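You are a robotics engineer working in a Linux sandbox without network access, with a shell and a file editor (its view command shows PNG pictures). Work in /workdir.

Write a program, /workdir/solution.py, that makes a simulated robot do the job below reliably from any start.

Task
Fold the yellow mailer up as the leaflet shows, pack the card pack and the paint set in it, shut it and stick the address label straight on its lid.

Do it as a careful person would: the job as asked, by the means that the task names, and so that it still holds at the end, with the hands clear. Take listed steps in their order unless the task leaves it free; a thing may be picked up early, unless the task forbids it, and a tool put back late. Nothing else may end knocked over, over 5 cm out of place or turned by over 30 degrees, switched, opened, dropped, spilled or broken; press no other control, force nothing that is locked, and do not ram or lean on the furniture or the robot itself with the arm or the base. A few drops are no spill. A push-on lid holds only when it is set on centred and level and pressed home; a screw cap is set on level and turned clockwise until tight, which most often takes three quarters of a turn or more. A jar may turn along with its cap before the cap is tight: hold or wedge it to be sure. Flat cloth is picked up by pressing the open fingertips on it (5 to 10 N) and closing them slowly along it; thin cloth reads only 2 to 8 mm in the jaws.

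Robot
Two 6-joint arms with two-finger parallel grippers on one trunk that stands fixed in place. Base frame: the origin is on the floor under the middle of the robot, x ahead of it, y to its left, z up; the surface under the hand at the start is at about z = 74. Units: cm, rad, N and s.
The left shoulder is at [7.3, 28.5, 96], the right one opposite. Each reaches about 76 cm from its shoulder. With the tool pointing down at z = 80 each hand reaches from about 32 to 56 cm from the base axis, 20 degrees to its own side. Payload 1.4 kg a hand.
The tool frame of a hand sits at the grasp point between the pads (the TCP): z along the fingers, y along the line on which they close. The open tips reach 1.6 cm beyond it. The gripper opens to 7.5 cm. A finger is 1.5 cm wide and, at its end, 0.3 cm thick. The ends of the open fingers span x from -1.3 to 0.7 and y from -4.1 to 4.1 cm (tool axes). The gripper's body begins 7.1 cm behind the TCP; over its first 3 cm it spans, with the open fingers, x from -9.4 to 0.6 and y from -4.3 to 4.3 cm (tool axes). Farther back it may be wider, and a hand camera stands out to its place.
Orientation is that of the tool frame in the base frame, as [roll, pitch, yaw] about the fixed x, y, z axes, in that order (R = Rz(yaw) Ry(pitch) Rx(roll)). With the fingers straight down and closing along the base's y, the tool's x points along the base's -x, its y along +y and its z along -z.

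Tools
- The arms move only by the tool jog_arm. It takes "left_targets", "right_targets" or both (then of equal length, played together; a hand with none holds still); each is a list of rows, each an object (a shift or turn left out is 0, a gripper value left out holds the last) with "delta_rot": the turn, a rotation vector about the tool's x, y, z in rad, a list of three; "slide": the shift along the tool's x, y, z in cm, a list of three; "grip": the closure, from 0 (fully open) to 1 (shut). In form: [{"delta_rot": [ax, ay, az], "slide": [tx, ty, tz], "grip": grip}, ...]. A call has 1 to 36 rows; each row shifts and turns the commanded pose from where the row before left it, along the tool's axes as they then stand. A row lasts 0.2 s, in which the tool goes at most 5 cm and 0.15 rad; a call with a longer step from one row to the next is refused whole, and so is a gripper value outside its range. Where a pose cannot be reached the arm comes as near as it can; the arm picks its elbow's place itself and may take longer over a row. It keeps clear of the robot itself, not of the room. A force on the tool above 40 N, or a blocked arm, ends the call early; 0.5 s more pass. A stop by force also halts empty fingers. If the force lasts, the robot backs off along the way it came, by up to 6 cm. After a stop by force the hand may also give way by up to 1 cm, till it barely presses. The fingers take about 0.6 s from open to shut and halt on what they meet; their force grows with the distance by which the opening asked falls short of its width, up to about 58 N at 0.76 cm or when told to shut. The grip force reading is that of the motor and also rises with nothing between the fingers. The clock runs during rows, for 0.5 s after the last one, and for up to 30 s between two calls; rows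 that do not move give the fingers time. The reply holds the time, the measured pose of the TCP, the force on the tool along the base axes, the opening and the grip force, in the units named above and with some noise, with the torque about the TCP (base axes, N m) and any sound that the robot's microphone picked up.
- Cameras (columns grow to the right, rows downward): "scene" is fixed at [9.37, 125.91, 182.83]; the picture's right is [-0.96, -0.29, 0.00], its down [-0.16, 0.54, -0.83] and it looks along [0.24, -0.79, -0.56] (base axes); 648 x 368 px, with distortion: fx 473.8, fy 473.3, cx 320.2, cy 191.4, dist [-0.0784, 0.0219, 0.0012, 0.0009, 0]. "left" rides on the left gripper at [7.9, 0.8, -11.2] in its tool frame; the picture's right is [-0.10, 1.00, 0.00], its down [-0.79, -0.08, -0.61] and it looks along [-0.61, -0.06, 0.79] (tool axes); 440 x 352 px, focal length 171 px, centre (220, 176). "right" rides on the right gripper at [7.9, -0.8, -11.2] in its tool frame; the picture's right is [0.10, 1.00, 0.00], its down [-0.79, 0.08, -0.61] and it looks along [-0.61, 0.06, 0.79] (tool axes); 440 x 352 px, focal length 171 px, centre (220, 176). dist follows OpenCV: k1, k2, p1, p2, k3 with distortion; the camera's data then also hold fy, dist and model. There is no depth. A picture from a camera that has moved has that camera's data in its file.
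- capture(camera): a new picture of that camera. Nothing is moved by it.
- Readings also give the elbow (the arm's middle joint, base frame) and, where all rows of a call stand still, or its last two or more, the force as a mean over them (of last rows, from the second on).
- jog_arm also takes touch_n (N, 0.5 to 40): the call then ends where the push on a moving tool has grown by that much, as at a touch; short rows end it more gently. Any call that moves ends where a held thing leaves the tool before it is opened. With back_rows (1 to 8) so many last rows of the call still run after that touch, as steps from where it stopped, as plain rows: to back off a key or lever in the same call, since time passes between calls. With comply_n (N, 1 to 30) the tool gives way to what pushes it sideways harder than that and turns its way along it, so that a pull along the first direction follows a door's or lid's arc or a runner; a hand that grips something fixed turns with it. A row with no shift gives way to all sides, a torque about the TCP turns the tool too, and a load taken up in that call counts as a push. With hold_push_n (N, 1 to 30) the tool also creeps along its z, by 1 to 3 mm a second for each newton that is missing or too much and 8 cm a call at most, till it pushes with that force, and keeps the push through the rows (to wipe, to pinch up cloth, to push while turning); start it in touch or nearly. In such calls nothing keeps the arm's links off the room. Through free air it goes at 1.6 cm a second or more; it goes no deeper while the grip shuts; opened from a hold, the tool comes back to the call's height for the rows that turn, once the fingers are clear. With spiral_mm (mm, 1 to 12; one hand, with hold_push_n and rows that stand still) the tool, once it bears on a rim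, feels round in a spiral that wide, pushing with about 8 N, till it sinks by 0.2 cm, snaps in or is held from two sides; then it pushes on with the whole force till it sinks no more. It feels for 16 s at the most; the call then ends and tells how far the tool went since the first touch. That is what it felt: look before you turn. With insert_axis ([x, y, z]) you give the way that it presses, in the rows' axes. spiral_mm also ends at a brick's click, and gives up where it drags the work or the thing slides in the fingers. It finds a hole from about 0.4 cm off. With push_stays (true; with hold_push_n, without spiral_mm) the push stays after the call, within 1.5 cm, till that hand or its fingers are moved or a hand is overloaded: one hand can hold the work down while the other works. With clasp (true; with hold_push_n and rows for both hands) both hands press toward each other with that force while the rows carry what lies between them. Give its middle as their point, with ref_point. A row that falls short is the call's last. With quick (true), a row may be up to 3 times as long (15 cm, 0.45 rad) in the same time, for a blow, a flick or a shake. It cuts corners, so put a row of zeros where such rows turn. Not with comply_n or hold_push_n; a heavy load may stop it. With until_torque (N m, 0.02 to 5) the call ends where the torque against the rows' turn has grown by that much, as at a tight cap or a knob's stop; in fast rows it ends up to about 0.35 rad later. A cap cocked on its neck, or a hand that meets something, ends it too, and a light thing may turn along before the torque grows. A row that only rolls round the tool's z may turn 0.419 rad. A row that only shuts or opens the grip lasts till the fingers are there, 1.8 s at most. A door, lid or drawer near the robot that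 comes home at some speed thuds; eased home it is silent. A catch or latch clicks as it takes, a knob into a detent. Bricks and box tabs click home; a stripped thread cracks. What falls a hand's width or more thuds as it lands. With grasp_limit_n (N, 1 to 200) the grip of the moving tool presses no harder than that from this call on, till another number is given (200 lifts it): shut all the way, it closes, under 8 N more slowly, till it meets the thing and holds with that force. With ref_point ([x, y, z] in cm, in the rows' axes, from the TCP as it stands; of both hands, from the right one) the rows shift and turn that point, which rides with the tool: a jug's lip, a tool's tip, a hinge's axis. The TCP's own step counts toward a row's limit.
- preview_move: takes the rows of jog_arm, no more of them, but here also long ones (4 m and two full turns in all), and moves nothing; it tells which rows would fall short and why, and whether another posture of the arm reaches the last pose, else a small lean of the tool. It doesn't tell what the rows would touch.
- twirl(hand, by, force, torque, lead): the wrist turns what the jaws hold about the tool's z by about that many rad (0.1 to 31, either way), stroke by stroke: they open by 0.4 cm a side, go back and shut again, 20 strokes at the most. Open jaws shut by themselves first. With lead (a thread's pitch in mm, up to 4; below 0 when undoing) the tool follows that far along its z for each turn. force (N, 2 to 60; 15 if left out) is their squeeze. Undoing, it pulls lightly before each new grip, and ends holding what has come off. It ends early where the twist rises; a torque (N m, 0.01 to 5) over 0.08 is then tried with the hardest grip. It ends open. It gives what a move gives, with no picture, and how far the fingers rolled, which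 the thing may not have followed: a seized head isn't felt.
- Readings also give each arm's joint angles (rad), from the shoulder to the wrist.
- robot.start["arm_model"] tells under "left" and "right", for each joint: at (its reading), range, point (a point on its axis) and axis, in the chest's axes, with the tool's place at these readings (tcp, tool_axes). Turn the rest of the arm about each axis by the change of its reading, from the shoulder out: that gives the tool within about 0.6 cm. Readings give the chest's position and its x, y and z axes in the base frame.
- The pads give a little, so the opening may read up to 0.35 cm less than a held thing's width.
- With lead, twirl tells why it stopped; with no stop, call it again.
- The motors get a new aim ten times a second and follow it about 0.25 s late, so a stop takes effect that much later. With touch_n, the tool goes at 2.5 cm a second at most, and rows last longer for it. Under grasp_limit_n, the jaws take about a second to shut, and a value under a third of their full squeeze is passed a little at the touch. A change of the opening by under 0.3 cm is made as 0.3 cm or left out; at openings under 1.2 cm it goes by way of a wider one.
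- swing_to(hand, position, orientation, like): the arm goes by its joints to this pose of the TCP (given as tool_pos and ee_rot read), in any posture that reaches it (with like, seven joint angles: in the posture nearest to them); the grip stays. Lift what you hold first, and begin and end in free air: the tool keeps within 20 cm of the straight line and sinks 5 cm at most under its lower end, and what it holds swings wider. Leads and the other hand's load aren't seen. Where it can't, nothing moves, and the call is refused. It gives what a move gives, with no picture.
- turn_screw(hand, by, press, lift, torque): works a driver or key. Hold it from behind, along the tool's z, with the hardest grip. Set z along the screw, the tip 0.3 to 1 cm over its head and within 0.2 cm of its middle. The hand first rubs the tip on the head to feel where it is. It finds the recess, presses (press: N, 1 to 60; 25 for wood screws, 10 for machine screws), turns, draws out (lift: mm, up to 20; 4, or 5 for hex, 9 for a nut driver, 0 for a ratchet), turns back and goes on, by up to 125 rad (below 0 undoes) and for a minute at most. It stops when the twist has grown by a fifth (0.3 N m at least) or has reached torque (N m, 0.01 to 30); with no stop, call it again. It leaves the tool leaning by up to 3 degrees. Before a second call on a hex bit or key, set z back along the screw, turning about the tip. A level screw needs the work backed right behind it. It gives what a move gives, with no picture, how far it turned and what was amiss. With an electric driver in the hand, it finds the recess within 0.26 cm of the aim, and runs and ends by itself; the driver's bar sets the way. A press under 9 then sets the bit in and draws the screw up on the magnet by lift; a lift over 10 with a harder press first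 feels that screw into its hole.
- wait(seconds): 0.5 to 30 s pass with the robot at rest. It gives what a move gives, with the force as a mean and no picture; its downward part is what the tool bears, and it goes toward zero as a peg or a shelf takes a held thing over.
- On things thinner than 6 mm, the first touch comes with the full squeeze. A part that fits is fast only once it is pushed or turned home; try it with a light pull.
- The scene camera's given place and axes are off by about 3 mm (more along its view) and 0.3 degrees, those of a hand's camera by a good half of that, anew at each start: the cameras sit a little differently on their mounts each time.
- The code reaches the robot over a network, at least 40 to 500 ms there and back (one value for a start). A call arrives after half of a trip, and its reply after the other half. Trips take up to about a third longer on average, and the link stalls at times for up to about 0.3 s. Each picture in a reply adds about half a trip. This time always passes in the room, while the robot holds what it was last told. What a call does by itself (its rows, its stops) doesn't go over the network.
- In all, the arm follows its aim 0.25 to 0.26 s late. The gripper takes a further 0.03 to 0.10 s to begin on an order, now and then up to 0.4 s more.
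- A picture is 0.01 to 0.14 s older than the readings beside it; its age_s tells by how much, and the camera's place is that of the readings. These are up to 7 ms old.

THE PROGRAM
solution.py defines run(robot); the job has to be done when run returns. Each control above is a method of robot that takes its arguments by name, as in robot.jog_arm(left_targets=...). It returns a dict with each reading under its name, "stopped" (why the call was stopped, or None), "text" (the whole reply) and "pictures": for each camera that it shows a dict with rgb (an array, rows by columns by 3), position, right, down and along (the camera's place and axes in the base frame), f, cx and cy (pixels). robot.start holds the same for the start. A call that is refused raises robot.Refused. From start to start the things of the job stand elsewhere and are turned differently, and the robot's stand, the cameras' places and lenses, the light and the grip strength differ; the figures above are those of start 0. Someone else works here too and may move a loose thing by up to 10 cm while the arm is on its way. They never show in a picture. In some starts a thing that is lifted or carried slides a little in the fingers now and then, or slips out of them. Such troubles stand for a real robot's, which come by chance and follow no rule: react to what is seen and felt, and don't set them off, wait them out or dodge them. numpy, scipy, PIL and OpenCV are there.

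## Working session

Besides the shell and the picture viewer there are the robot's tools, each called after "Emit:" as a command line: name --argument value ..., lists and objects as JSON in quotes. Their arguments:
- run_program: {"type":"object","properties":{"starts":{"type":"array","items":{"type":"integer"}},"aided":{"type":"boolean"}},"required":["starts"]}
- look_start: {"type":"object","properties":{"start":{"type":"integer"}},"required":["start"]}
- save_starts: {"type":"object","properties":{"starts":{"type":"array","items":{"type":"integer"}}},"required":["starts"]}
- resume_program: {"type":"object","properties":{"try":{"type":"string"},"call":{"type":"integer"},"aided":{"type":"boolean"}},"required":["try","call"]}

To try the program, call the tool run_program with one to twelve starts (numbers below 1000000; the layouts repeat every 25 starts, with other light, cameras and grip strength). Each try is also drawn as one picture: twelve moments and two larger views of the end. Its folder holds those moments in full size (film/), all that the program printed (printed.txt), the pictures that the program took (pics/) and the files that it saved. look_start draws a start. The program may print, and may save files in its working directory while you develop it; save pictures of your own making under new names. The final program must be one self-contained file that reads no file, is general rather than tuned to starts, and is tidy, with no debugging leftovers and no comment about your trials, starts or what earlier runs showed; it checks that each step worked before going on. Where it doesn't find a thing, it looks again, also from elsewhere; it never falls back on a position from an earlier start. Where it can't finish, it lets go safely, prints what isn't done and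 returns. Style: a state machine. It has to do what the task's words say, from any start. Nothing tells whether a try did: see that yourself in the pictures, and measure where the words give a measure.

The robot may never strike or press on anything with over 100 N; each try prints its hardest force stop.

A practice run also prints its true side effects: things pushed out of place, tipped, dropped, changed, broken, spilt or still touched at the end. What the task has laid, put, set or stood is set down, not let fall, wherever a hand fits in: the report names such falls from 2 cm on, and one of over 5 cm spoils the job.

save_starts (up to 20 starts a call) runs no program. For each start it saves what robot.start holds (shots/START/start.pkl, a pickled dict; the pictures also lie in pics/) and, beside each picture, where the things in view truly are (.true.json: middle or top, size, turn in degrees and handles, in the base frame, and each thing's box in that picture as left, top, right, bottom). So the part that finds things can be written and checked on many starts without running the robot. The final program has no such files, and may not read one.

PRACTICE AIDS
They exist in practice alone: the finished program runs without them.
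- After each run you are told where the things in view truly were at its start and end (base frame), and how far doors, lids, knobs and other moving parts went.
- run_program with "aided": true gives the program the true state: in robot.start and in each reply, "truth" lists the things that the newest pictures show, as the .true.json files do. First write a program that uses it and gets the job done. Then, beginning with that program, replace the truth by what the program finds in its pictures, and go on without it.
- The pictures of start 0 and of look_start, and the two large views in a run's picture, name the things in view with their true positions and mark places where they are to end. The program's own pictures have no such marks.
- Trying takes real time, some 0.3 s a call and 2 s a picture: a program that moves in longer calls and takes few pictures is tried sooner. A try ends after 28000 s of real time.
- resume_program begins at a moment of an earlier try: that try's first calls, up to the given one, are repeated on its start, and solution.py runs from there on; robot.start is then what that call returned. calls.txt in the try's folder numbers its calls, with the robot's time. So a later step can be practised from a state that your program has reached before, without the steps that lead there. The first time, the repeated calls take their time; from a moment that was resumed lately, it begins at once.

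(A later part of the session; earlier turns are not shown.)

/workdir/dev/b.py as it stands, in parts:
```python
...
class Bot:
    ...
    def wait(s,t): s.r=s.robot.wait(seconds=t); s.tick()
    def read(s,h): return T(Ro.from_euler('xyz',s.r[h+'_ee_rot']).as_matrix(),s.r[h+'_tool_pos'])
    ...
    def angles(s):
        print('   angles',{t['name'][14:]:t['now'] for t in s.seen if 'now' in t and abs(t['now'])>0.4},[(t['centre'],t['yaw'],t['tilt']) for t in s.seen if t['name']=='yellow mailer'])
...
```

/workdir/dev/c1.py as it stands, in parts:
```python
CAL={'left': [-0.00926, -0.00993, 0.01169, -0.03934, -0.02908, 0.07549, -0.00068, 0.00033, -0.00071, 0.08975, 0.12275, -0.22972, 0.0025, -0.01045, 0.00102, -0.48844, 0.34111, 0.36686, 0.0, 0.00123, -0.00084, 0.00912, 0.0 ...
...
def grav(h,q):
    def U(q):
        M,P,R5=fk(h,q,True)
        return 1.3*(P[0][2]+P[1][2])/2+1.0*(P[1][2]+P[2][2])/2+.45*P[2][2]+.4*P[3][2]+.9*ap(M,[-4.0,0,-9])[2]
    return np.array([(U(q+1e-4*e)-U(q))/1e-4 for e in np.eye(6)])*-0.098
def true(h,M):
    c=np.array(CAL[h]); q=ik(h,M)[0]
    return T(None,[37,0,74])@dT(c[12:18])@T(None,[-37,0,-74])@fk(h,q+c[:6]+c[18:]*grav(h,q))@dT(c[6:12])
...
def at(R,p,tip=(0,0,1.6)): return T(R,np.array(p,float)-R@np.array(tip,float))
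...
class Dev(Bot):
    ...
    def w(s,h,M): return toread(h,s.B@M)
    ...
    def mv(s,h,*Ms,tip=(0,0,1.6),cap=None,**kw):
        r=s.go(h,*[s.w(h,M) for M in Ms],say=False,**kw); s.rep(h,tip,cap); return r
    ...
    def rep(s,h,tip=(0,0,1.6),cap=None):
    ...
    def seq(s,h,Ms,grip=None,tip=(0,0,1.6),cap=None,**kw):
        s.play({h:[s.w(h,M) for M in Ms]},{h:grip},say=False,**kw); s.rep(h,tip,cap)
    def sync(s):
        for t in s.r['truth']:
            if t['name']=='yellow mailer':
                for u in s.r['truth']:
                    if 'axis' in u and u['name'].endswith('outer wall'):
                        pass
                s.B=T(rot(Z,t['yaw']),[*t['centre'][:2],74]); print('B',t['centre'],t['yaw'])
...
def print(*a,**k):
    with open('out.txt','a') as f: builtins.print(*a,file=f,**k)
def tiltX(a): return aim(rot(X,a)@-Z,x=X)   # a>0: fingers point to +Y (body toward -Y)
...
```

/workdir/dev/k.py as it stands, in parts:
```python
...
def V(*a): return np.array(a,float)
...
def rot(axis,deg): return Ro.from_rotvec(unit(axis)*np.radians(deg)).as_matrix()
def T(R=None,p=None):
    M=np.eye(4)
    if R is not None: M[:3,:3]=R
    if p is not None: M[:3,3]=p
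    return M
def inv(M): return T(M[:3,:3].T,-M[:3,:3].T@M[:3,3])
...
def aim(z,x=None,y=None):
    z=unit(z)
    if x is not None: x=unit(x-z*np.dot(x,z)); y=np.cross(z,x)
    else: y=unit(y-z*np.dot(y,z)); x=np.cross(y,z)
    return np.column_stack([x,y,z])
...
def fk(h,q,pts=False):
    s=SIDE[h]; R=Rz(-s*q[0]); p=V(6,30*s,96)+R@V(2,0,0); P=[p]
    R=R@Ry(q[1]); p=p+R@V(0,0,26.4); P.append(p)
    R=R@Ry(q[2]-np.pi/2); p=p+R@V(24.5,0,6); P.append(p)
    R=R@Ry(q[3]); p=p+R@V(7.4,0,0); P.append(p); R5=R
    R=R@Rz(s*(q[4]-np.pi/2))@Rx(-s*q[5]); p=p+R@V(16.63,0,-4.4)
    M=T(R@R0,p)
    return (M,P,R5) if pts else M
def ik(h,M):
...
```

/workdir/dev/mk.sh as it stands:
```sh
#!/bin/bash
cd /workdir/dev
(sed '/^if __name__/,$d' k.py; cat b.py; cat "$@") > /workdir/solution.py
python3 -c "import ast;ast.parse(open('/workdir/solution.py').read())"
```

View /workdir/v/a.png

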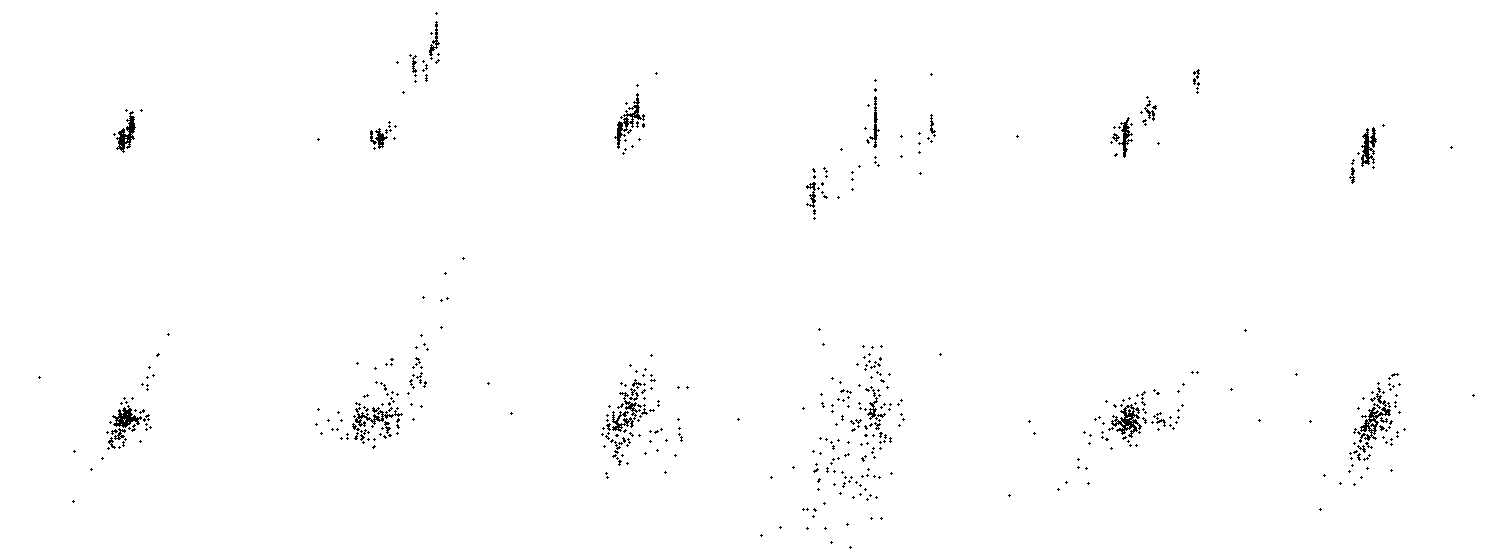

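```bash
cd /workdir/dev; cat >> c1.py <<'EOF'
KJ=V(80,80,80,10,10,10)
def jac(h,q):
    M=fk(h,q); J=np.zeros((6,6))
    for i in range(6):
        N=fk(h,q+1e-5*np.eye(6)[i]); J[:3,i]=(N[:3,3]-M[:3,3])/1e-5/100; J[3:,i]=Ro.from_matrix(N[:3,:3]@M[:3,:3].T).as_rotvec()/1e-5
    return J
def load(b,h,M,F,tip=(0,0,1.6),Mo=(0,0,0)):
    "mailer-frame pose that exerts force F (mailer axes) at tip when the tool is at M"
    W=b.w(h,M); q=ik(h,W)[0]; Rb=b.B[:3,:3]; F=Rb@V(*F); m=np.cross(W[:3,:3]@V(*tip)/100,F)+Rb@V(*Mo)
    return inv(b.B)@true(h,fk(h,q+jac(h,q).T@np.r_[F,m]/KJ))
EOF
cat > e9.py <<'EOF'
def wall(th,r=3.,x=4.5,dz=0,side=0):
    d=V(0,-np.cos(np.radians(th)),np.sin(np.radians(th)))
    return T(aim(-d,x=X)@rot(Y,side),V(x,-5.91,.15+dz)+r*d)
def main(robot):
    b=Dev(robot,('017_start1',33)); h='right'; b.sync()
    out=V(0,1.9,1.6)
    b.mv(h,at(tiltX(0),[5,-13,6],out),at(tiltX(35),[5,-11.5,2],out),grip=.5,tip=out)
    b.mv(h,at(tiltX(35),[5,-10.3,.4],out),at(tiltX(35),[5,-9.3,.2],out),tip=out,v=1,cap='right')
    b.mv(h,wall(55,4.2,5),grip=1,grasp_limit_n=30,v=.4)
    b.mv(h,wall(55,4.2,5)); last=55
    for th in (90,105,120,135):
        sd=0 if th<91 else -30*np.sign((wall(90)[:3,:3]@rot(Y,30)@Z)[0])
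        b.mv(h,*[wall(a,4.2,5,side=sd) for a in np.arange(last,th+1,5)],grip=1)
        if th==120: b.wait(20); b.rep(h)
        b.mv(h,*[wall(a,4.2,5,side=sd) for a in np.arange(th,th-31,-5)])
        b.mv(h,wall(th-30,4.2,5,side=sd),grip=.5); b.wait(1); b.rep(h); b.sync()
        sd=-30*np.sign((wall(90)[:3,:3]@rot(Y,30)@Z)[0])
        b.mv(h,wall(th-35,4.2,5,side=sd)); b.mv(h,wall(th-35,4.2,5,side=sd),grip=1); last=th-35
EOF
./mk.sh c1.py e9.py
```

```text
(no output)
```

Emit:
resume_program --try "017_start1" --call 33 --aided true

```text
start 1: the program ran to its end; ended at 124 s after 25 calls; force stops 0; side effects: parcel front is still touched; picture: runs/019_start1/film.png
truly, at the start (base frame, cm): yellow mailer middle [36.7, 1.4, 74.1], turned -88.0 degrees; card pack middle [44.5, -31.8, 76.0], turned -172.0 degrees; yellow mailer inside top [37.1, 1.4, 74.3], turned -88.0 degrees; paint set middle [45.1, -41.8, 76.0], turned -179.0 degrees; address label middle [42.7, 30.3, 81.5], turned -73.0 degrees; yellow mailer left front ear middle [27.6, 12.8, 74.1], turned to -0.0 degrees (shut 90.0, open 0.0); yellow mailer left outer wall middle [36.4, 13.8, 74.1], turned to -0.0 degrees (shut 90.0, open 0.0); yellow mailer left wall top middle [36.3, 17.2, 74.1], turned to 0.0 degrees (shut 90.0, open 0.0); yellow mailer front wall middle [27.8, 1.2, 74.1], turned to 0.0 degrees (shut 90.0, open 0.0); yellow mailer left inner wall middle [36.2, 20.5, 74.1], turned to 0.0 degrees (shut 90.0, open 0.0); yellow mailer left back ear middle [45.2, 13.3, 74.1], turned to 0.0 degrees (shut 90.0, open 0.0); yellow mailer back wall middle [45.7, 1.7, 74.1], turned to -0.0 degrees (shut 90.0, open 0.0); yellow mailer right inner wall middle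 [37.2, -17.7, 74.1], turned to 0.0 degrees (shut 90.0, open 0.0); yellow mailer right wall top middle [37.1, -14.3, 74.1], turned to 0.0 degrees (shut 90.0, open 0.0); yellow mailer right front ear middle [28.2, -10.4, 74.1], turned to -0.0 degrees (shut 90.0, open 0.0); yellow mailer right outer wall middle [37.1, -11.0, 74.1], turned to -0.0 degrees (shut 90.0, open 0.0)
truly, at the end (base frame, cm): yellow mailer middle [43.5, 2.2, 74.2], turned -88.0 degrees; card pack middle [44.5, -31.8, 76.0], turned -172.0 degrees; yellow mailer inside top [43.9, 2.2, 74.3], turned -88.0 degrees; address label middle [42.7, 30.3, 81.5], turned -73.0 degrees; yellow mailer front wall middle [39.4, 2.0, 76.6], turned to 126.4 degrees (shut 90.0, open 0.0); yellow mailer right front ear middle [39.8, -9.6, 76.5], turned to 0.0 degrees (shut 90.0, open 0.0); yellow mailer right outer wall middle [44.0, -10.2, 74.2], turned to 0.3 degrees (shut 90.0, open 0.0); yellow mailer right wall top middle [44.1, -13.6, 74.2], turned to -0.0 degrees (shut 90.0, open 0.0); yellow mailer back wall middle [52.5, 2.5, 74.2], turned to 0.2 degrees (shut 90.0, open 0.0); yellow mailer right back ear middle [52.8, -9.1, 74.2], turned to 0.6 degrees (shut 90.0, open 0.0); yellow mailer right inner wall middle [44.2, -16.9, 74.2], turned to -0.0 degrees (shut 90.0, open 0.0); yellow mailer left front ear middle [38.9, 13.6, 76.5], turned to -0.0 degrees (shut 90.0, open 0.0); yellow mailer left outer wall middle [43.0, 14.6, 74.2], turned to 0.3 degrees (shut 90.0, open 0.0); yellow mailer left back ear middle [51.9, 14.1, 74.2], turned to 0.3 degrees (shut 90.0, open 0.0); yellow mailer left wall top middle [42.9, 17.9, 74.2], turned to 0.0 degrees (shut 90.0, open 0.0); yellow mailer lid middle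 [61.2, 2.9, 74.2], turned to 0.0 degrees (shut 90.0, open 0.0)
truly, parts that move: yellow mailer left front ear turns from 90 (shut) to 0 (open) degrees: -0 at the start, -0 to -0 on the way, -0 at the end; yellow mailer left outer wall turns from 90 (shut) to 0 (open) degrees: -0 at the start, -0 to 0.3 on the way, 0.3 at the end; yellow mailer left wall top turns from 90 (shut) to 0 (open) degrees: 0 at the start, 0 to 0 on the way, 0 at the end; yellow mailer front wall turns from 90 (shut) to 0 (open) degrees: 0 at the start, 0 to 126.4 on the way, 126.4 at the end; yellow mailer left inner wall turns from 90 (shut) to 0 (open) degrees: 0 at the start, 0 to 0 on the way, 0 at the end; yellow mailer left back ear turns from 90 (shut) to 0 (open) degrees: 0 at the start, 0 to 0.3 on the way, 0.3 at the end; yellow mailer back wall turns from 90 (shut) to 0 (open) degrees: -0 at the start, -0 to 0.6 on the way, 0.2 at the end; yellow mailer right inner wall turns from 90 (shut) to 0 (open) degrees: 0 at the start, 0 to 0 on the way, -0 at the end
```

```bash
cd /workdir; cut -c1-190 runs/019_start1/out.txt
```

```text
B [40.0, 1.2, 74.2] -88.0
#34 r tip [  4.89 -11.42   2.37] lag [ 0.1  -0.1  -0.37] F [-0.2  0.5  1. ] o 3.79  fw=29 | box 0.0 0.0 0.2 0
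#36 r tip [ 5.17 -9.46  0.55] lag [-0.17  0.16 -0.34] F [ 1.3 -1.3  0.5] o 3.79  fw=29 | box 0.0 0.0 0.2 0
#37 r tip [ 4.93 -6.61  3.03] lag [ 0.06 -0.73 -0.7 ] F [ 0.4 -0.2  1.7] o 0.28  fw=50 | box -0.1 1.7 0.2 0
#38 r tip [ 4.92 -6.62  3.02] lag [ 0.07 -0.72 -0.69] F [-0.9  1.1  1. ] o 0.28  fw=51 | box -0.1 1.7 0.2 0
#39 r tip [ 4.96 -4.69  3.92] lag [ 0.04 -1.13 -1.17] F [ 2.3 -2.6  3.1] o 0.28  fw=85 | box -0.1 1.6 0.1 0
#40 r tip [ 4.88 -6.44  3.31] lag [ 0.1  -0.73 -0.88] F [-0.9  0.4  3.4] o 0.28  fw=57 | box -0.1 1.6 0.1 0
#41 r tip [ 4.98 -6.88  2.91] lag [ 0.01 -0.32 -0.5 ] F [0.  0.3 0.5] o 3.78  fw=41 | box -0.2 1.6 0.2 0
#42 r tip [ 4.99 -6.89  2.9 ] lag [-0.   -0.31 -0.49] F [-0.1  0.5  0.5] o 3.78  fw=41 | box -0.2 1.6 0.2 0
B [41.6, 1.5, 74.2] -88.0
#43 r tip [ 4.21 -7.62  2.19] lag [0.   0.09 0.26] F [-1.7  0.7 -0.1] o 3.78  fw=41 | box 0.0 0.0 0.2 0
#44 r tip [ 4.09 -7.2   2.65] lag [ 0.1  -0.31 -0.19] F [-1.6 -0.1 -1.6] o 0.27  fw=53 | box -0.1 0.6 0.2 0
#45 r tip [ 3.99 -4.59  3.5 ] lag [ 0.21 -0.54 -0.66] F [ 1.3 -3.7  2.8] o 0.27  fw=101 | box -0.1 0.6 0.2 0
#46 r tip [ 3.87 -6.25  3.28] lag [ 0.31 -0.39 -0.42] F [-1.   0.4  3.9] o 0.27  fw=74 | box -0.1 0.6 0.1 0
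#47 r tip [ 4.09 -6.49  3.09] lag [ 0.1  -0.15 -0.22] F [ 0.6  0.4 -0.7] o 3.77  fw=52 | box -0.1 0.8 0.2 0
#48 r tip [ 4.1  -6.5   3.09] lag [ 0.09 -0.14 -0.22] F [-0.  -0.2  0.3] o 3.77  fw=52 | box -0.1 0.8 0.2 0
B [42.4, 1.6, 74.2] -88.0
#49 r tip [ 4.17 -7.16  2.75] lag [0.03 0.26 0.04] F [ 0.1 -0.1  0. ] o 3.77  fw=47 | box -0.1 0.4 0.2 1
#50 r tip [ 3.81 -6.41  3.4 ] lag [ 0.36 -0.44 -0.6 ] F [ 0.7 -0.   0.6] o 0.27  fw=68 | box -0.3 0.9 0.2 0
#51 r tip [ 3.96 -3.63  3.46] lag [ 0.22 -0.83 -0.91] F [ 1.4 -4.6  1.7] o 0.27  fw=116 | box -0.3 0.7 0.2 1
#52 r tip [ 3.98 -3.65  3.45] lag [ 0.19 -0.82 -0.9 ] F [ 0.6 -1.9  2.5] o 0.27  fw=116 | box -0.3 0.6 0.2 1
#53 r tip [ 3.76 -5.28  3.74] lag [ 0.39 -0.62 -0.77] F [-0.3  2.1  4.5] o 0.27  fw=89 row=1 rbe=1 | box -0.3 0.8 0.2 0
#54 r tip [ 3.82 -5.22  3.78] lag [ 0.33 -0.68 -0.81] F [ 0.6 -0.5 -0.2] o 3.77  fw=71 row=1 rbe=1 | box -0.3 0.8 0.2 0
#55 r tip [ 3.82 -5.22  3.78] lag [ 0.33 -0.68 -0.81] F [ 0.3 -0.1 -0.3] o 3.77  fw=71 row=1 | box -0.3 0.8 0.1 0
B [43.2, 1.9, 74.1] -88.0
#56 r tip [ 4.22 -6.57  3.04] lag [-0.03  0.38 -0.08] F [0.1 1.1 2.1] o 3.79  fw=61 | box 0.0 0.2 0.2 0
#57 r tip [ 4.05 -6.03  3.26] lag [ 0.13 -0.13 -0.3 ] F [ 0.2 -0.5 -0.1] o 0.27  fw=84 | box -0.1 0.2 0.2 0
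  !! ik margin right -0.5608862218154741 [ 0.46  1.58  0.24  1.84  0.77 -1.14]
#58 r tip [ 3.97 -3.67  2.79] lag [0. 0. 0.] F [-0.9  3.4  0.5] o 0.27  right hand out of reach, approached as far as the arm can: row 11 (row 11: joint 4 at its end (1 is at the shoulder); 
```

```bash
cd /workdir/dev; cat > e10.py <<'EOF'
def wall(th,r=3.,x=4.5,dz=0,side=0):
    d=V(0,-np.cos(np.radians(th)),np.sin(np.radians(th)))
    return T(aim(-d,x=X)@rot(Y,side),V(x,-5.91,.15+dz)+r*d)
def main(robot):
    b=Dev(robot,('019_start1',57)); h='right'
    sd=-30*np.sign((wall(90)[:3,:3]@rot(Y,30)@Z)[0])
    b.B=T(rot(Z,-100),[37,-3,74])
    b.mv(h,wall(75,4.2,5,side=sd,dz=.5),v=1); b.sync()
    W=lambda a,**k:wall(a,4.2,5,side=sd,**k)
    last=75
    for th,t in ((130,.5),(130,30),(130,90),(145,.5),(145,30)):
        b.mv(h,*[W(a) for a in np.arange(last,th+1,5)],grip=1)
        while t>0: b.wait(min(t,30)); t-=30
        b.mv(h,*[W(a) for a in np.arange(th,69,-5)])
        b.mv(h,W(70),grip=0); b.wait(3); b.rep(h); b.sync()
        b.mv(h,W(70),grip=1); last=70
EOF
./mk.sh c1.py e10.py
```

```text
(no output)
```

Emit:
resume_program --try "019_start1" --call 57 --aided true

```text
start 1: the program ran to its end; ended at 346 s after 33 calls; force stops 0; side effects: parcel front is still touched; picture: runs/020_start1/film.png
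truly, at the start (base frame, cm): yellow mailer middle [36.7, 1.4, 74.1], turned -88.0 degrees; card pack middle [44.5, -31.8, 76.0], turned -172.0 degrees; yellow mailer inside top [37.1, 1.4, 74.3], turned -88.0 degrees; paint set middle [45.1, -41.8, 76.0], turned -179.0 degrees; address label middle [42.7, 30.3, 81.5], turned -73.0 degrees; yellow mailer left front ear middle [27.6, 12.8, 74.1], turned to -0.0 degrees (shut 90.0, open 0.0); yellow mailer left outer wall middle [36.4, 13.8, 74.1], turned to -0.0 degrees (shut 90.0, open 0.0); yellow mailer left wall top middle [36.3, 17.2, 74.1], turned to 0.0 degrees (shut 90.0, open 0.0); yellow mailer front wall middle [27.8, 1.2, 74.1], turned to 0.0 degrees (shut 90.0, open 0.0); yellow mailer left inner wall middle [36.2, 20.5, 74.1], turned to 0.0 degrees (shut 90.0, open 0.0); yellow mailer left back ear middle [45.2, 13.3, 74.1], turned to 0.0 degrees (shut 90.0, open 0.0); yellow mailer back wall middle [45.7, 1.7, 74.1], turned to -0.0 degrees (shut 90.0, open 0.0); yellow mailer right inner wall middle [37.2, -17.7, 74.1], turned to 0.0 degrees (shut 90.0, open 0.0); yellow mailer right wall top middle [37.1, -14.3, 74.1], turned to 0.0 degrees (shut 90.0, open 0.0); yellow mailer right front ear middle [28.2, -10.4, 74.1], turned to -0.0 degrees (shut 90.0, open 0.0); yellow mailer right outer wall middle [37.1, -11.0, 74.1], turned to -0.0 degrees (shut 90.0, open 0.0)
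truly, at the end (base frame, cm): yellow mailer middle [39.0, -1.9, 74.2], turned -100.0 degrees; card pack middle [44.5, -31.8, 76.0], turned -172.0 degrees; yellow mailer inside top [39.4, -2.0, 74.3], turned -100.0 degrees; paint set middle [45.1, -41.8, 76.0], turned -179.0 degrees; address label middle [42.7, 30.3, 81.5], turned -73.0 degrees; yellow mailer front wall middle [32.2, -0.7, 77.0], turned to 70.5 degrees (shut 90.0, open 0.0); yellow mailer right front ear middle [30.2, -12.1, 76.9], turned to -1.1 degrees (shut 90.0, open 0.0); yellow mailer right outer wall middle [36.9, -14.1, 74.2], turned to 0.2 degrees (shut 90.0, open 0.0); yellow mailer right wall top middle [36.3, -17.4, 74.2], turned to 0.0 degrees (shut 90.0, open 0.0); yellow mailer left front ear middle [34.3, 10.7, 76.9], turned to -1.1 degrees (shut 90.0, open 0.0); yellow mailer right inner wall middle [35.7, -20.7, 74.2], turned to -0.0 degrees (shut 90.0, open 0.0); yellow mailer back wall middle [47.9, -3.5, 74.2], turned to -0.0 degrees (shut 90.0, open 0.0); yellow mailer right back ear middle [45.7, -14.9, 74.2], turned to 0.5 degrees (shut 90.0, open 0.0); yellow mailer left outer wall middle [41.2, 10.3, 74.2], turned to 0.0 degrees (shut 90.0, open 0.0); yellow mailer left wall top middle [41.8, 13.6, 74.2], turned to 0.2 degrees (shut 90.0, open 0.0); yellow mailer left back ear middle [49.8, 8.0, 74.2], turned to 0.4 degrees (shut 90.0, open 0.0)
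truly, parts that move: yellow mailer left front ear turns from 90 (shut) to 0 (open) degrees: -0 at the start, -7 to -0 on the way, -1.1 at the end; yellow mailer left outer wall turns from 90 (shut) to 0 (open) degrees: -0 at the start, -0.2 to 0.6 on the way, 0 at the end; yellow mailer left wall top turns from 90 (shut) to 0 (open) degrees: 0 at the start, 0 to 0.2 on the way, 0.2 at the end; yellow mailer front wall turns from 90 (shut) to 0 (open) degrees: 0 at the start, 0 to 139.7 on the way, 70.5 at the end; yellow mailer left inner wall turns from 90 (shut) to 0 (open) degrees: 0 at the start, 0 to 0 on the way, 0 at the end; yellow mailer left back ear turns from 90 (shut) to 0 (open) degrees: 0 at the start, 0 to 0.5 on the way, 0.4 at the end; yellow mailer back wall turns from 90 (shut) to 0 (open) degrees: -0 at the start, -0 to 3.1 on the way, -0 at the end; yellow mailer right inner wall turns from 90 (shut) to 0 (open) degrees: 0 at the start, 0 to 0 on the way, -0 at the end
```

```bash
cd /workdir; cut -c1-190 runs/020_start1/out.txt
```

```text
#58 r tip [ 4.11 -6.43  3.2 ] lag [ 0.08 -0.23  0.17] F [-2.1  2.7 -2. ] o 0.27  fw=75 | box -0.1 0.3 0.2 0
B [37.3, -3.0, 74.2] -100.0
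#59 r tip [ 4.05 -3.77  2.73] lag [ 0.15 -0.32 -0.45] F [-0.2  0.3  0.1] o 0.27  fw=128 | box -0.2 0.1 0.2 1
#61 r tip [ 3.86 -6.71  3.02] lag [ 0.31 -0.17 -0.22] F [-0.9  1.4  1.2] o 0.27  fw=70 | box -0.4 0.3 0.2 0
#62 r tip [ 4.17 -6.79  2.85] lag [ 0.02 -0.1  -0.05] F [-0.6  0.3  0. ] o 7.45  fw=70 | box -0.4 0.3 0.2 0
#63 r tip [ 4.18 -6.79  2.84] lag [ 0.01 -0.1  -0.04] F [-0.9  0.6 -0.3] o 7.45  fw=70 | box -0.4 0.3 0.2 0
B [37.7, -2.7, 74.2] -100.0
#64 r tip [ 4.31 -6.96  3.04] lag [-0.12  0.08 -0.24] F [0.4 0.6 0.6] o 3.46  fw=70 | box 0.0 0.0 0.2 0
#65 r tip [ 4.03 -3.61  2.82] lag [ 0.17 -0.47 -0.54] F [ 0.6 -2.6  2.1] o 0.27  fw=127 | box -0.2 0.3 0.2 1
#67 r tip [ 3.8  -6.67  3.15] lag [ 0.37 -0.22 -0.35] F [-1.   0.3  1.4] o 0.27  fw=70 row=1 | box -0.2 0.4 0.2 0
#68 r tip [ 3.95 -6.7   3.06] lag [ 0.23 -0.17 -0.26] F [ 0.1 -0.1  0.2] o 7.48  fw=70 row=1 | box -0.2 0.4 0.2 0
#69 r tip [ 3.95 -6.74  3.05] lag [ 0.23 -0.14 -0.25] F [ 0.2  2.  -0.5] o 7.48  fw=70 row=1 | box -0.2 0.4 0.2 0
B [38.1, -2.6, 74.2] -100.0
#70 r tip [ 4.24 -6.94  2.97] lag [-0.04  0.06 -0.18] F [ 0.2 -0.9  0.5] o 5.47  fw=70 row=1 | box 0.0 0.0 0.2 0
#71 r tip [ 4.02 -3.66  2.77] lag [ 0.19 -0.42 -0.49] F [ 1.8 -1.9  1. ] o 0.27  fw=128 | box -0.2 0.3 0.2 0
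#75 r tip [ 3.81 -6.72  3.07] lag [ 0.38 -0.15 -0.28] F [0.5 1.4 1.5] o 0.27  fw=70 | box -0.3 0.4 0.2 0
#76 r tip [ 4.06 -6.87  2.88] lag [ 0.14 -0.01 -0.09] F [-0.6  0.5 -0.2] o 7.5  fw=70 | box -0.3 0.4 0.2 0
#77 r tip [ 4.06 -6.87  2.88] lag [ 0.14 -0.01 -0.09] F [0.1 0.2 0. ] o 7.5  fw=70 | box -0.3 0.4 0.2 0
B [38.5, -2.4, 74.2] -100.0
#78 r tip [ 4.11 -6.99  3.02] lag [ 0.08  0.11 -0.23] F [-0.3  0.2  1.5] o 4.0  fw=70 | box 0.0 0.0 0.2 0
#79 r tip [ 3.87 -3.16  2.84] lag [ 0.33 -0.44 -1.12] F [ 2.3 -4.5  4.6] o 0.27  fw=138 rfe=-3 bw=3 lfe=-3 | box -0.2 0.2 0.5 1
#81 r tip [ 3.72 -6.81  3.09] lag [ 0.46 -0.08 -0.3 ] F [-1.6  0.6  2.9] o 0.27  fw=70 rfe=-1 lfe=-1 | box -0.3 0.2 0.2 0
#82 r tip [ 4.07 -6.9   2.9 ] lag [ 0.13  0.01 -0.11] F [-0.  -0.3 -0.2] o 7.5  fw=70 rfe=-1 lfe=-1 | box -0.3 0.2 0.2 0
#83 r tip [ 4.07 -6.9   2.9 ] lag [ 0.13  0.01 -0.11] F [-0.1  0.5  0.4] o 7.5  fw=70 rfe=-1 lfe=-1 | box -0.3 0.2 0.2 0
B [38.8, -2.1, 74.2] -100.0
#84 r tip [ 4.15 -6.86  3.  ] lag [ 0.04 -0.02 -0.21] F [ 0.2 -0.2 -0.8] o 5.12  fw=70 rfe=-1 lfe=-1 | box 0.0 0.0 0.2 0
#85 r tip [ 3.9  -3.13  2.81] lag [ 0.3  -0.47 -1.09] F [ 1.1 -5.2  5.3] o 0.27  fw=139 rfe=-4 bw=3 lfe=-4 | box -0.1 0.2 0.4 0
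#87 r tip [ 3.71 -6.83  3.17] lag [ 0.47 -0.07 -0.39] F [-0.3  1.7 -0.1] o 0.27  fw=70 rfe=-1 lfe=-1 | box -0.2 0.2 0.2 0
#88 r tip [ 3.72 -6.83  3.16] lag [ 0.46 -0.07 -0.38] F [-0.7  1.1  0. ] o 7.5  fw=70 rfe=-1 lfe=-1 | box -0.2 0.2 0.2 0
#89 r tip [ 3.81 -6.88  3.1 ] lag [ 0.38 -0.01 -0.32] F [-1.3  0.4  0.2] o 7.5  fw=70 rfe=-1 lfe=-1 | box -0.2 0.2 0.2 0
B [39.0, -1.9, 74.2] -100.0
#90 r tip [ 4.05 -7.03  3.09] lag [ 0.14  0.14 -0.31] F [ 1.2 -1.2  0.8] o 6.01  fw=70 rfe=-1 lfe=-1 | box 0.0 0.0 0.2 0
```

```bash
cd /workdir/dev; cat > e10.py <<'EOF'
def wall(th,r=3.,x=4.5,dz=0,side=0):
    d=V(0,-np.cos(np.radians(th)),np.sin(np.radians(th)))
    return T(aim(-d,x=X)@rot(Y,side),V(x,-5.91,.15+dz)+r*d)
def main(robot):
    b=Dev(robot,('020_start1',58)); h='right'
    sd=-30*np.sign((wall(90)[:3,:3]@rot(Y,30)@Z)[0])
    b.sync()
    W=lambda a,**k:wall(a,4.2,5,side=sd,**k)
    last=75
    for th,t in ((115,0),(130,0),(130,30),(130,60)):
        b.mv(h,*[W(a) for a in np.arange(last,th+1,5)],grip=1)
        while t>0: b.wait(min(t,30)); t-=30
        b.mv(h,*[W(a) for a in np.arange(th,99,-5)])
        A=np.arange(100,74,-2.5); b.seq(h,[W(a) for a in A],grip=np.clip(np.linspace(1,-.5,len(A)),0,1)); b.wait(3); b.rep(h); b.sync()
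        b.mv(h,W(75),grip=1); last=75
    b.mv(h,W(75),grip=0)
    out=V(0,3.75,1.6); R=tiltX(0)
    b.mv(h,at(R,[0,-6,9],[0,0,1.6]))
EOF
./mk.sh c1.py e10.py
```

```text
(no output)
```

Emit:
resume_program --try "020_start1" --call 58 --aided true

```text
start 1: the program ran to its end; ended at 271 s after 25 calls; force stops 0; side effects: none; picture: runs/021_start1/film.png
truly, at the start (base frame, cm): yellow mailer middle [36.7, 1.4, 74.1], turned -88.0 degrees; card pack middle [44.5, -31.8, 76.0], turned -172.0 degrees; yellow mailer inside top [37.1, 1.4, 74.3], turned -88.0 degrees; paint set middle [45.1, -41.8, 76.0], turned -179.0 degrees; address label middle [42.7, 30.3, 81.5], turned -73.0 degrees; yellow mailer left front ear middle [27.6, 12.8, 74.1], turned to -0.0 degrees (shut 90.0, open 0.0); yellow mailer left outer wall middle [36.4, 13.8, 74.1], turned to -0.0 degrees (shut 90.0, open 0.0); yellow mailer left wall top middle [36.3, 17.2, 74.1], turned to 0.0 degrees (shut 90.0, open 0.0); yellow mailer front wall middle [27.8, 1.2, 74.1], turned to 0.0 degrees (shut 90.0, open 0.0); yellow mailer left inner wall middle [36.2, 20.5, 74.1], turned to 0.0 degrees (shut 90.0, open 0.0); yellow mailer left back ear middle [45.2, 13.3, 74.1], turned to 0.0 degrees (shut 90.0, open 0.0); yellow mailer back wall middle [45.7, 1.7, 74.1], turned to -0.0 degrees (shut 90.0, open 0.0); yellow mailer right inner wall middle [37.2, -17.7, 74.1], turned to 0.0 degrees (shut 90.0, open 0.0); yellow mailer right wall top middle [37.1, -14.3, 74.1], turned to 0.0 degrees (shut 90.0, open 0.0); yellow mailer right front ear middle [28.2, -10.4, 74.1], turned to -0.0 degrees (shut 90.0, open 0.0); yellow mailer right outer wall middle [37.1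, -11.0, 74.1], turned to -0.0 degrees (shut 90.0, open 0.0)
truly, at the end (base frame, cm): yellow mailer middle [39.8, -3.3, 74.2], turned -99.0 degrees; card pack middle [44.5, -31.8, 76.0], turned -172.0 degrees; yellow mailer inside top [40.2, -3.3, 74.3], turned -99.0 degrees; paint set middle [45.1, -41.8, 76.0], turned -179.0 degrees; address label middle [42.7, 30.3, 81.5], turned -73.0 degrees; yellow mailer front wall middle [33.3, -2.2, 77.1], turned to 75.7 degrees (shut 90.0, open 0.0); yellow mailer left front ear middle [35.2, 9.2, 77.0], turned to 0.0 degrees (shut 90.0, open 0.0); yellow mailer right front ear middle [31.4, -13.7, 77.0], turned to -0.0 degrees (shut 90.0, open 0.0); yellow mailer left outer wall middle [41.8, 9.0, 74.2], turned to 0.0 degrees (shut 90.0, open 0.0); yellow mailer right outer wall middle [37.8, -15.5, 74.2], turned to 0.3 degrees (shut 90.0, open 0.0); yellow mailer back wall middle [48.7, -4.7, 74.2], turned to -0.0 degrees (shut 90.0, open 0.0); yellow mailer left wall top middle [42.4, 12.3, 74.2], turned to 0.1 degrees (shut 90.0, open 0.0); yellow mailer left back ear middle [50.4, 6.8, 74.2], turned to 0.5 degrees (shut 90.0, open 0.0); yellow mailer right back ear middle [46.7, -16.2, 74.2], turned to 0.6 degrees (shut 90.0, open 0.0); yellow mailer left inner wall middle [42.9, 15.6, 74.2], turned to 0.1 degrees (shut 90.0, open 0.0); yellow mailer right inner wall middle [36.7, -22.1, 74.2], turned to -0.0 degrees (shut 90.0, open 0.0)
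truly, parts that move: yellow mailer left front ear turns from 90 (shut) to 0 (open) degrees: -0 at the start, -0 to -0 on the way, 0 at the end; yellow mailer left outer wall turns from 90 (shut) to 0 (open) degrees: -0 at the start, -0.1 to 0.6 on the way, 0 at the end; yellow mailer left wall top turns from 90 (shut) to 0 (open) degrees: 0 at the start, 0 to 0.1 on the way, 0.1 at the end; yellow mailer front wall turns from 90 (shut) to 0 (open) degrees: 0 at the start, 0 to 127.8 on the way, 75.7 at the end; yellow mailer left inner wall turns from 90 (shut) to 0 (open) degrees: 0 at the start, 0 to 0.1 on the way, 0.1 at the end; yellow mailer left back ear turns from 90 (shut) to 0 (open) degrees: 0 at the start, 0 to 0.5 on the way, 0.5 at the end; yellow mailer back wall turns from 90 (shut) to 0 (open) degrees: -0 at the start, -0 to 0.5 on the way, -0 at the end; yellow mailer right inner wall turns from 90 (shut) to 0 (open) degrees: 0 at the start, 0 to 0 on the way, -0 at the end
```

```bash
cd /workdir; cut -c1-190 runs/021_start1/out.txt | sed 's/lag.*F//'
```

```text
B [37.3, -3.0, 74.2] -100.0
#59 r tip [ 3.92 -4.35  3.08]  [ 2.5 -2.5  0.9] o 0.27  fw=113 | box -0.3 0.2 0.2 1
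#60 r tip [ 3.82 -5.11  3.28]  [-1.7  2.2  1.5] o 0.27  fw=100 | box -0.2 0.3 0.2 0
#61 r tip [ 4.32 -6.63  2.66]  [-1.4  1.8 -1. ] o 7.5  fw=68 | box -0.2 0.9 0.2 1
#62 r tip [ 4.33 -6.65  2.66]  [-0.6  1.6 -1.4] o 7.5  fw=68 | box -0.2 0.9 0.2 1
B [38.2, -3.0, 74.2] -99.0
#63 r tip [ 4.16 -6.81  2.93]  [ 0.5 -0.8 -0.2] o 4.0  fw=68 | box 0.0 0.0 0.2 -0
#64 r tip [ 4.04 -3.76  2.77]  [ 0.9 -1.2  1.4] o 0.27  fw=128 | box -0.2 0.2 0.2 1
#65 r tip [ 3.88 -5.17  3.29]  [-1.1  2.6  3.3] o 0.27  fw=100 row=1 | box -0.1 0.3 0.2 -1
#66 r tip [ 4.37 -6.77  2.63]  [-1.8  2.6 -1. ] o 7.46  fw=72 | box -0.1 0.7 0.2 -0
#67 r tip [ 4.38 -6.77  2.62]  [-0.7  0.9 -0.1] o 7.46  fw=72 | box -0.1 0.7 0.2 -0
B [38.9, -3.0, 74.2] -99.0
#68 r tip [ 4.25 -6.71  3.  ]  [-1.4 -0.2 -0.2] o 4.47  fw=72 | box 0.0 0.0 0.2 -0
#69 r tip [ 4.07 -3.8   2.79]  [ 2.6 -5.   1.7] o 0.27  fw=127 | box -0.1 0.1 0.2 1
#71 r tip [ 3.89 -5.28  3.28]  [-0.6  3.   2.5] o 0.27  fw=100 | box -0.0 0.2 0.1 -0
#72 r tip [ 4.34 -6.69  2.7 ]  [ 0.1  0.8 -1. ] o 7.46  fw=76 | box 0.0 0.4 0.2 -0
#73 r tip [ 4.34 -6.71  2.7 ]  [-1.   1.2 -1.3] o 7.46  fw=76 | box 0.0 0.4 0.2 -0
B [39.3, -3.1, 74.2] -99.0
#74 r tip [ 4.3  -6.88  2.78]  [-1.5 -0.  -0.6] o 5.47  fw=76 | box 0.0 0.0 0.2 -0
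#75 r tip [ 4.06 -3.8   2.72]  [ 0.7 -2.6  0.9] o 0.27  fw=128 rbe=1 | box -0.1 0.3 0.3 -0
#78 r tip [ 4.02 -5.18  3.17]  [-1.6  2.2  1. ] o 0.27  fw=100 | box 0.1 0.3 0.2 -1
#79 r tip [ 4.33 -6.67  2.63]  [-1.3  1.4 -1.2] o 7.5  fw=76 | box 0.1 0.5 0.2 -0
#80 r tip [ 4.33 -6.69  2.63]  [-0.8  1.  -1.7] o 7.5  fw=76 | box 0.1 0.5 0.2 -0
B [39.8, -3.3, 74.2] -99.0
#81 r tip [ 4.42 -6.91  2.66]  [ 0.8 -1.5 -0.1] o 5.54  fw=76 | box 0.0 0.0 0.2 -0
#82 r tip [ 4.37 -6.84  2.73]  [ 0.6  0.2 -0.5] o 7.5  fw=76 | box 0.0 0.0 0.2 -0
#83 r tip [-0.08 -6.    9.35]  [ 3.6 -1.4  0. ] o 7.5  fw=76 | box 0.0 0.0 0.2 -0
```

```bash
mkdir -p /workdir/src; cd /workdir/src; cat > a_geo.py <<'EOF'
import cv2
import numpy as np
from scipy.ndimage import map_coordinates
from scipy.optimize import least_squares
from scipy.spatial.transform import Rotation

# ---------------------------------------------------------------- geometry

X, Y, Z = np.eye(3)
TABLE = 74.0


def vec(*values):
    return np.array(values, float)


def unit(v):
    return np.asarray(v, float) / np.linalg.norm(v)


def sind(deg):
    return np.sin(np.radians(deg))


def cosd(deg):
    return np.cos(np.radians(deg))


def wrap(deg, period=360):
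    return (deg + period / 2) % period - period / 2


def turn(axis, deg):
    """Rotation matrix about an axis."""
    x, y, z = unit(axis)
    K = np.array([[0, -z, y], [z, 0, -x], [-y, x, 0]])
    return np.eye(3) + sind(deg) * K + (1 - cosd(deg)) * K @ K


def pose(R=None, p=None):
    M = np.eye(4)
    if R is not None:
        M[:3, :3] = R
    if p is not None:
        M[:3, 3] = p
    return M


def flat_pose(x, y, yaw, z=TABLE):
    return pose(turn(Z, yaw), (x, y, z))


def yaw_of(M):
    return np.degrees(np.arctan2(M[1, 0], M[0, 0]))


def twist(x):
    """Pose from a rotation vector and a shift."""
    return pose(Rotation.from_rotvec(x[:3]).as_matrix(), x[3:6])


def inv(M):
    return pose(M[:3, :3].T, -M[:3, :3].T @ M[:3, 3])


def apply(M, points):
    return np.asarray(points, float) @ M[:3, :3].T + M[:3, 3]


def shifted(M, by):
    return pose(None, by) @ M


def rotvec(R):
    return Rotation.from_matrix(R).as_rotvec()


def distance(A, B):
    """Shift (cm) and turn (rad) between two poses."""
    cosine = (np.sum(A[:3, :3] * B[:3, :3]) - 1) / 2
    return np.linalg.norm(A[:3, 3] - B[:3, 3]), np.arccos(np.clip(cosine, -1, 1))


def blend(A, B, t):
    step = rotvec(A[:3, :3].T @ B[:3, :3])
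    return pose(A[:3, :3] @ Rotation.from_rotvec(step * t).as_matrix(),
                A[:3, 3] * (1 - t) + B[:3, 3] * t)


def aim(z, x):
    """Tool orientation with the fingers along z and the camera side toward x."""
    z = unit(z)
    x = unit(x - z * np.dot(x, z))
    return np.column_stack([x, np.cross(z, x), z])


def tip_at(R, point, side=0.0):
    """Tool pose with a fingertip, `side` cm off the middle, at a point."""
    return pose(R, np.asarray(point, float) - R @ vec(0, side, TIP))


# ---------------------------------------------------------------- arm model

TIP = 1.6
OPEN = 7.5
LIMITS = np.array([[-2.58, 3.02], [-1.536, 2.06], [0.035, 3.054],
                   [-1.536, 1.536], [0.035, 3.107], [-2.06, 2.06]])
STIFFNESS = vec(80, 80, 80, 10, 10, 10)
FRICTION = np.radians([0.15, 0.5, 0.35, 0.3, 0.28, 0.33])
FLANGE = np.array([[0, 0, 1], [0, 1, 0], [-1, 0, 0.0]])
HAND = vec(16.63, 0, -4.4)
UPPER, FORE, WRIST = 26.4, vec(24.5, 0, 6), 7.4


def rot_x(a):
    c, s = np.cos(a), np.sin(a)
    return np.array([[1, 0, 0], [0, c, -s], [0, s, c]])


def rot_y(a):
    c, s = np.cos(a), np.sin(a)
    return np.array([[c, 0, s], [0, 1, 0], [-s, 0, c]])


def rot_z(a):
    c, s = np.cos(a), np.sin(a)
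    return np.array([[c, -s, 0], [s, c, 0], [0, 0, 1]])


def chain(side, q):
    """Tool pose, joint places and joint axes; side is +1 (left) or -1."""
    R = rot_z(-side * q[0])
    root = vec(6, 30 * side, 96)
    shoulder, across = root + 2 * R[:, 0], R[:, 1]
    R = R @ rot_y(q[1])
    elbow = shoulder + UPPER * R[:, 2]
    R = R @ rot_y(q[2] - np.pi / 2)
    pitch = elbow + R @ FORE
    R = R @ rot_y(q[3])
    wrist, up = pitch + WRIST * R[:, 0], R[:, 2]
    R = R @ rot_z(side * (q[4] - np.pi / 2)) @ rot_x(-side * q[5])
    places = np.array([root, shoulder, elbow, pitch, wrist, wrist])
    axes = np.array([-side * Z, across, across, across, side * up, -side * R[:, 0]])
    return pose(R @ FLANGE, wrist + R @ HAND), places, axes


def inverse(side, M):
    """Joint angles for a tool pose, and their margin to the limits (rad)."""
    R = M[:3, :3] @ FLANGE.T
    wrist = M[:3, 3] - R @ HAND - vec(6, 30 * side, 96)
    bearing = np.arctan2(wrist[1], wrist[0])
    L = rot_z(-bearing) @ R
    yaw, pitch = np.arcsin(np.clip(L[1, 0], -1, 1)), np.arctan2(-L[2, 0], L[0, 0])
    N = (rot_y(pitch) @ rot_z(yaw)).T @ L
    out = np.hypot(wrist[0], wrist[1]) - 2 - WRIST * np.cos(pitch)
    up = wrist[2] + WRIST * np.sin(pitch)
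    fore, span = np.hypot(FORE[0], FORE[2]), np.hypot(out, up)
    bend = np.arccos(np.clip((span ** 2 - UPPER ** 2 - fore ** 2) / (2 * UPPER * fore), -1, 1))
    q1 = np.arctan2(out, up) - np.arctan2(fore * np.sin(bend), UPPER + fore * np.cos(bend))
    q2 = bend + np.arctan2(FORE[2], FORE[0])
    q = vec(-side * bearing, q1, q2, pitch - q1 - q2 + np.pi / 2,
            side * yaw + np.pi / 2, -side * np.arctan2(N[2, 1], N[1, 1]))
    return q, min((q - LIMITS[:, 0]).min(), (LIMITS[:, 1] - q).min(), (UPPER + fore - span) / 10)


def torques(side, q, force, point, moment=(0, 0, 0)):
    """Joint torques (N m) that exert a force at a point, and a moment."""
    _, places, axes = chain(side, q)
    return np.sum(axes * (np.cross((point - places) / 100, force) + moment), axis=1)


def weight_torques(side, q):
    M, P, axes = chain(side, q)
    centres = np.array([(P[1] + P[2]) / 2, (P[2] + P[3]) / 2, P[3], P[4], apply(M, (-4, 0, -9))])
    weights = vec(1.3, 1.0, 0.45, 0.4, 0.9) * 0.098
    carried = np.array([[1, 1, 1, 1, 1], [1, 1, 1, 1, 1], [0, 1, 1, 1, 1],
                        [0, 0, 0, 1, 1], [0, 0, 0, 0, 1], [0, 0, 0, 0, 1]]) * weights
    lever = carried @ centres - carried.sum(1)[:, None] * P
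    return axes[:, 1] * lever[:, 0] - axes[:, 0] * lever[:, 1]


def true_pose(side, q, errors):
    """Where the tool is, given joint offsets, tool and stand errors and sag."""
    middle = pose(None, (37, 0, TABLE))
    M = chain(side, q + errors[:6] + errors[18:24] * weight_torques(side, q))[0]
    return middle @ twist(errors[12:18]) @ inv(middle) @ M @ twist(errors[6:12])


# Balls (x, y, z, radius) that cover one finger and the rest of a hand.
FINGER = np.array([[0, .2, .3, .45], [-1, .2, 0, .4], [0, .4, -1.5, .6], [-2, .4, -1.6, .5],
                   [0, .6, -3.2, .7], [-3, .6, -3.2, .7], [-1.5, .7, -3.5, .7],
                   [-.3, .9, -5.2, 1], [-3, .9, -5.3, 1], [-5.6, .9, -5.3, 1],
                   [-.5, 1.1, -7, 1.1], [-4.4, 1.1, -7, 1.1], [-8.3, 1.1, -7, 1.1]])
BODY = np.array([[x, y, -8.8, 1.8] for x in (-1.1, -4.4, -7.7) for y in (-2.6, 0, 2.6)]
                + [[-4.4, 0, -12.5, 3.5], [7.9, 1, -11.5, 2], [7.9, -1, -11.5, 2],
                   [4.8, 0, -12, 1.3], [2, 0, -12, 1.3]])


def arm_balls(side, q, M, opening):
    """Centres and radii of balls that cover a hand, its wrist and forearm."""
    finger = FINGER + (0, opening / 2, 0, 0)
    hand = np.vstack([finger, finger * (1, -1, 1, 1), BODY])
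    _, P, axes = chain(side, q)
    up, back = side * axes[4], unit(P[2] - P[3])
    links = [P[4] + 3 * up, P[4] - 2.5 * up, P[3] - 3 * side * axes[3], P[3],
             (P[3] + P[4]) / 2 + 4 * up, P[3] + 6 * back, P[3] + 12 * back]
    return (np.vstack([apply(M, hand[:, :3]), links]),
            np.r_[hand[:, 3], 5.6, 3.8, 3.8, 4.5, 4.3, 4.8, 4.0])


# ---------------------------------------------------------------- the mailer
# Its frame: origin on the table under the middle of the base, X to the right,
# Y toward the lid. Flaps that come in pairs are keyed (name, +1 or -1 along X).

CARD = 0.3


def mirrored(half):
    return half + [(-x, y) for x, y in half[::-1]]


def mailer_panels():
    """name: (parent, middle of the crease, direction away from it, outline)."""
    panels = {
        'base': (None, (0, 0), (0, 1), mirrored([(9.32, -5.91), (9.32, 5.91)])),
        'front': ('base', (0, -5.91), (0, -1), mirrored([(8.99, -11.95), (8.99, -5.91)])),
        'back': ('base', (0, 5.91), (0, 1), mirrored([(8.99, 5.91), (8.99, 11.97)])),
        'lid': ('back', (0, 11.97), (0, 1), mirrored([(8.22, 11.97), (8.22, 23.46)])),
        'tuck': ('lid', (0, 23.46), (0, 1), mirrored(
            [(7.75, 23.46), (7.75, 27), (7.5, 27.9), (6.7, 28.65), (5.6, 28.95)]))}
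    ear = [(8.99, 6.15), (14.5, 6.15), (14.5, 10.15), (12.3, 11.65), (8.99, 11.85)]
    pairs = {
        'front ear': ('front', (8.99, -9), [(x, -y) for x, y in ear[::-1]]),
        'back ear': ('back', (8.99, 9), ear),
        'wing': ('lid', (8.22, 18.5), [(8.22, 12.05), (9.5, 12.6), (11, 13.7), (12.4, 15.5), (13.4, 17.1),
                                       (13.45, 19), (13.3, 21.1), (8.22, 22.9)]),
        'outer': ('base', (9.32, 0), [(9.32, -5.95), (15.44, -5.95), (15.44, 5.95), (9.32, 5.95)]),
        'rim': ('outer', (15.44, 0), [(15.44, -5.65), (16.11, -5.65), (16.11, 5.65), (15.44, 5.65)]),
        'inner': ('rim', (16.11, 0), [(16.11, -5.65), (22, -5.35), (22, 5.35), (16.11, 5.65)])}
    for s in (1, -1):
        for name, (parent, (x, y), outline) in pairs.items():
            panels[name, s] = ((parent, s) if parent in pairs else parent, (s * x, y), (s, 0),
                               [(s * a, b) for a, b in outline[::s]])
    return {name: (parent, vec(*crease, CARD / 2), vec(*away, 0), np.array(outline, float))
            for name, (parent, crease, away, outline) in panels.items()}


PANELS = mailer_panels()


def outside(outline, points):
    """How far points lie outside a convex, counter-clockwise outline."""
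    along = np.roll(outline, -1, 0) - outline
    normals = along[:, ::-1] * (1, -1) / np.linalg.norm(along, axis=1)[:, None]
    return (points @ normals.T - np.sum(outline * normals, 1)).max(-1)


class Mailer:
    """Where the mailer lies and how far each flap is folded (degrees)."""

    def __init__(self, place, angles=None):
        self.place = place
        self.angles = dict(dict.fromkeys(PANELS, 0.0), **{})
        self.angles.update(angles or {})

    def but(self, angles=(), place=None):
        return Mailer(self.place if place is None else place, {**self.angles, **dict(angles)})

    def frames(self):
        """For each panel, the pose that takes its flat outline to where it is."""
        frames = {None: self.place}
        for name, (parent, crease, away, _) in PANELS.items():
            R = turn((away[1], -away[0], 0), self.angles[name])
            frames[name] = frames[parent] @ pose(R, crease - R @ crease)
        del frames[None]
        return frames

    def flap(self, name, angle=None):
        """Frame of a flap: origin on its crease, y away from it, z out of its inner face."""
        mailer = self if angle is None else self.but({name: angle})
        _, crease, away, _ = PANELS[name]
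        return mailer.frames()[name] @ pose(np.column_stack([np.cross(away, Z), away, Z]), crease)

    def gaps(self, centres, radii):
        """Clearance of each panel from a set of balls."""
        result = {}
        for name, frame in self.frames().items():
            local = apply(inv(frame), centres)
            beside = np.maximum(outside(PANELS[name][3], local[:, :2]), 0)
            result[name] = np.hypot(beside, local[:, 2] - CARD / 2) - radii - CARD / 2
        return result
EOF
cat > /tmp/t.py <<'EOF'
import sys; sys.path[:0]=['/workdir/dev','/workdir/src']
exec(open('/workdir/dev/k.py').read().split("if __name__")[0]); exec(open('/workdir/dev/b.py').read()); exec(open('/workdir/dev/c1.py').read().split('def at(')[0])
from a_geo import *
q=vec(.4,.8,1.6,.7,1.2,.5)
print(abs(chain(-1,q)[0]-fk('right',q)).max(), inverse(-1,chain(-1,q)[0])[0]-q, weight_torques(-1,q),grav('right',q))
print(abs(true_pose(-1,q,np.array(CAL['right']))-true('right',fk('right',q))).max())
for n,p in PANELS.items(): print(n, outside(p[3],p[3].mean(0)).round(2), outside(p[3],p[3]).max().round(2),end='; ')
EOF
python3 /tmp/t.py
```

```text
0.0 [ 0.  0.  0. -0.  0. -0.] [ 0.   10.97  4.66  0.03  0.26 -0.01] [-0.   10.97  4.66  0.03  0.26 -0.01]
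8.89500666012566e-06
base -5.91 0.0; front -3.02 0.0; back -3.03 0.0; lid -5.74 0.0; tuck -1.76 0.0; ('front ear', 1) -2.28 0.0; ('back ear', 1) -2.28 0.0; ('wing', 1) -1.69 0.0; ('outer', 1) -3.06 0.0; ('rim', 1) -0.33 0.0; ('inner', 1) -2.94 0.0; ('front ear', -1) -2.28 0.0; ('back ear', -1) -2.28 0.0; ('wing', -1) -1.69 0.0; ('outer', -1) -3.06 0.0; ('rim', -1) -0.33 0.0; ('inner', -1) -2.94 0.0; 
```

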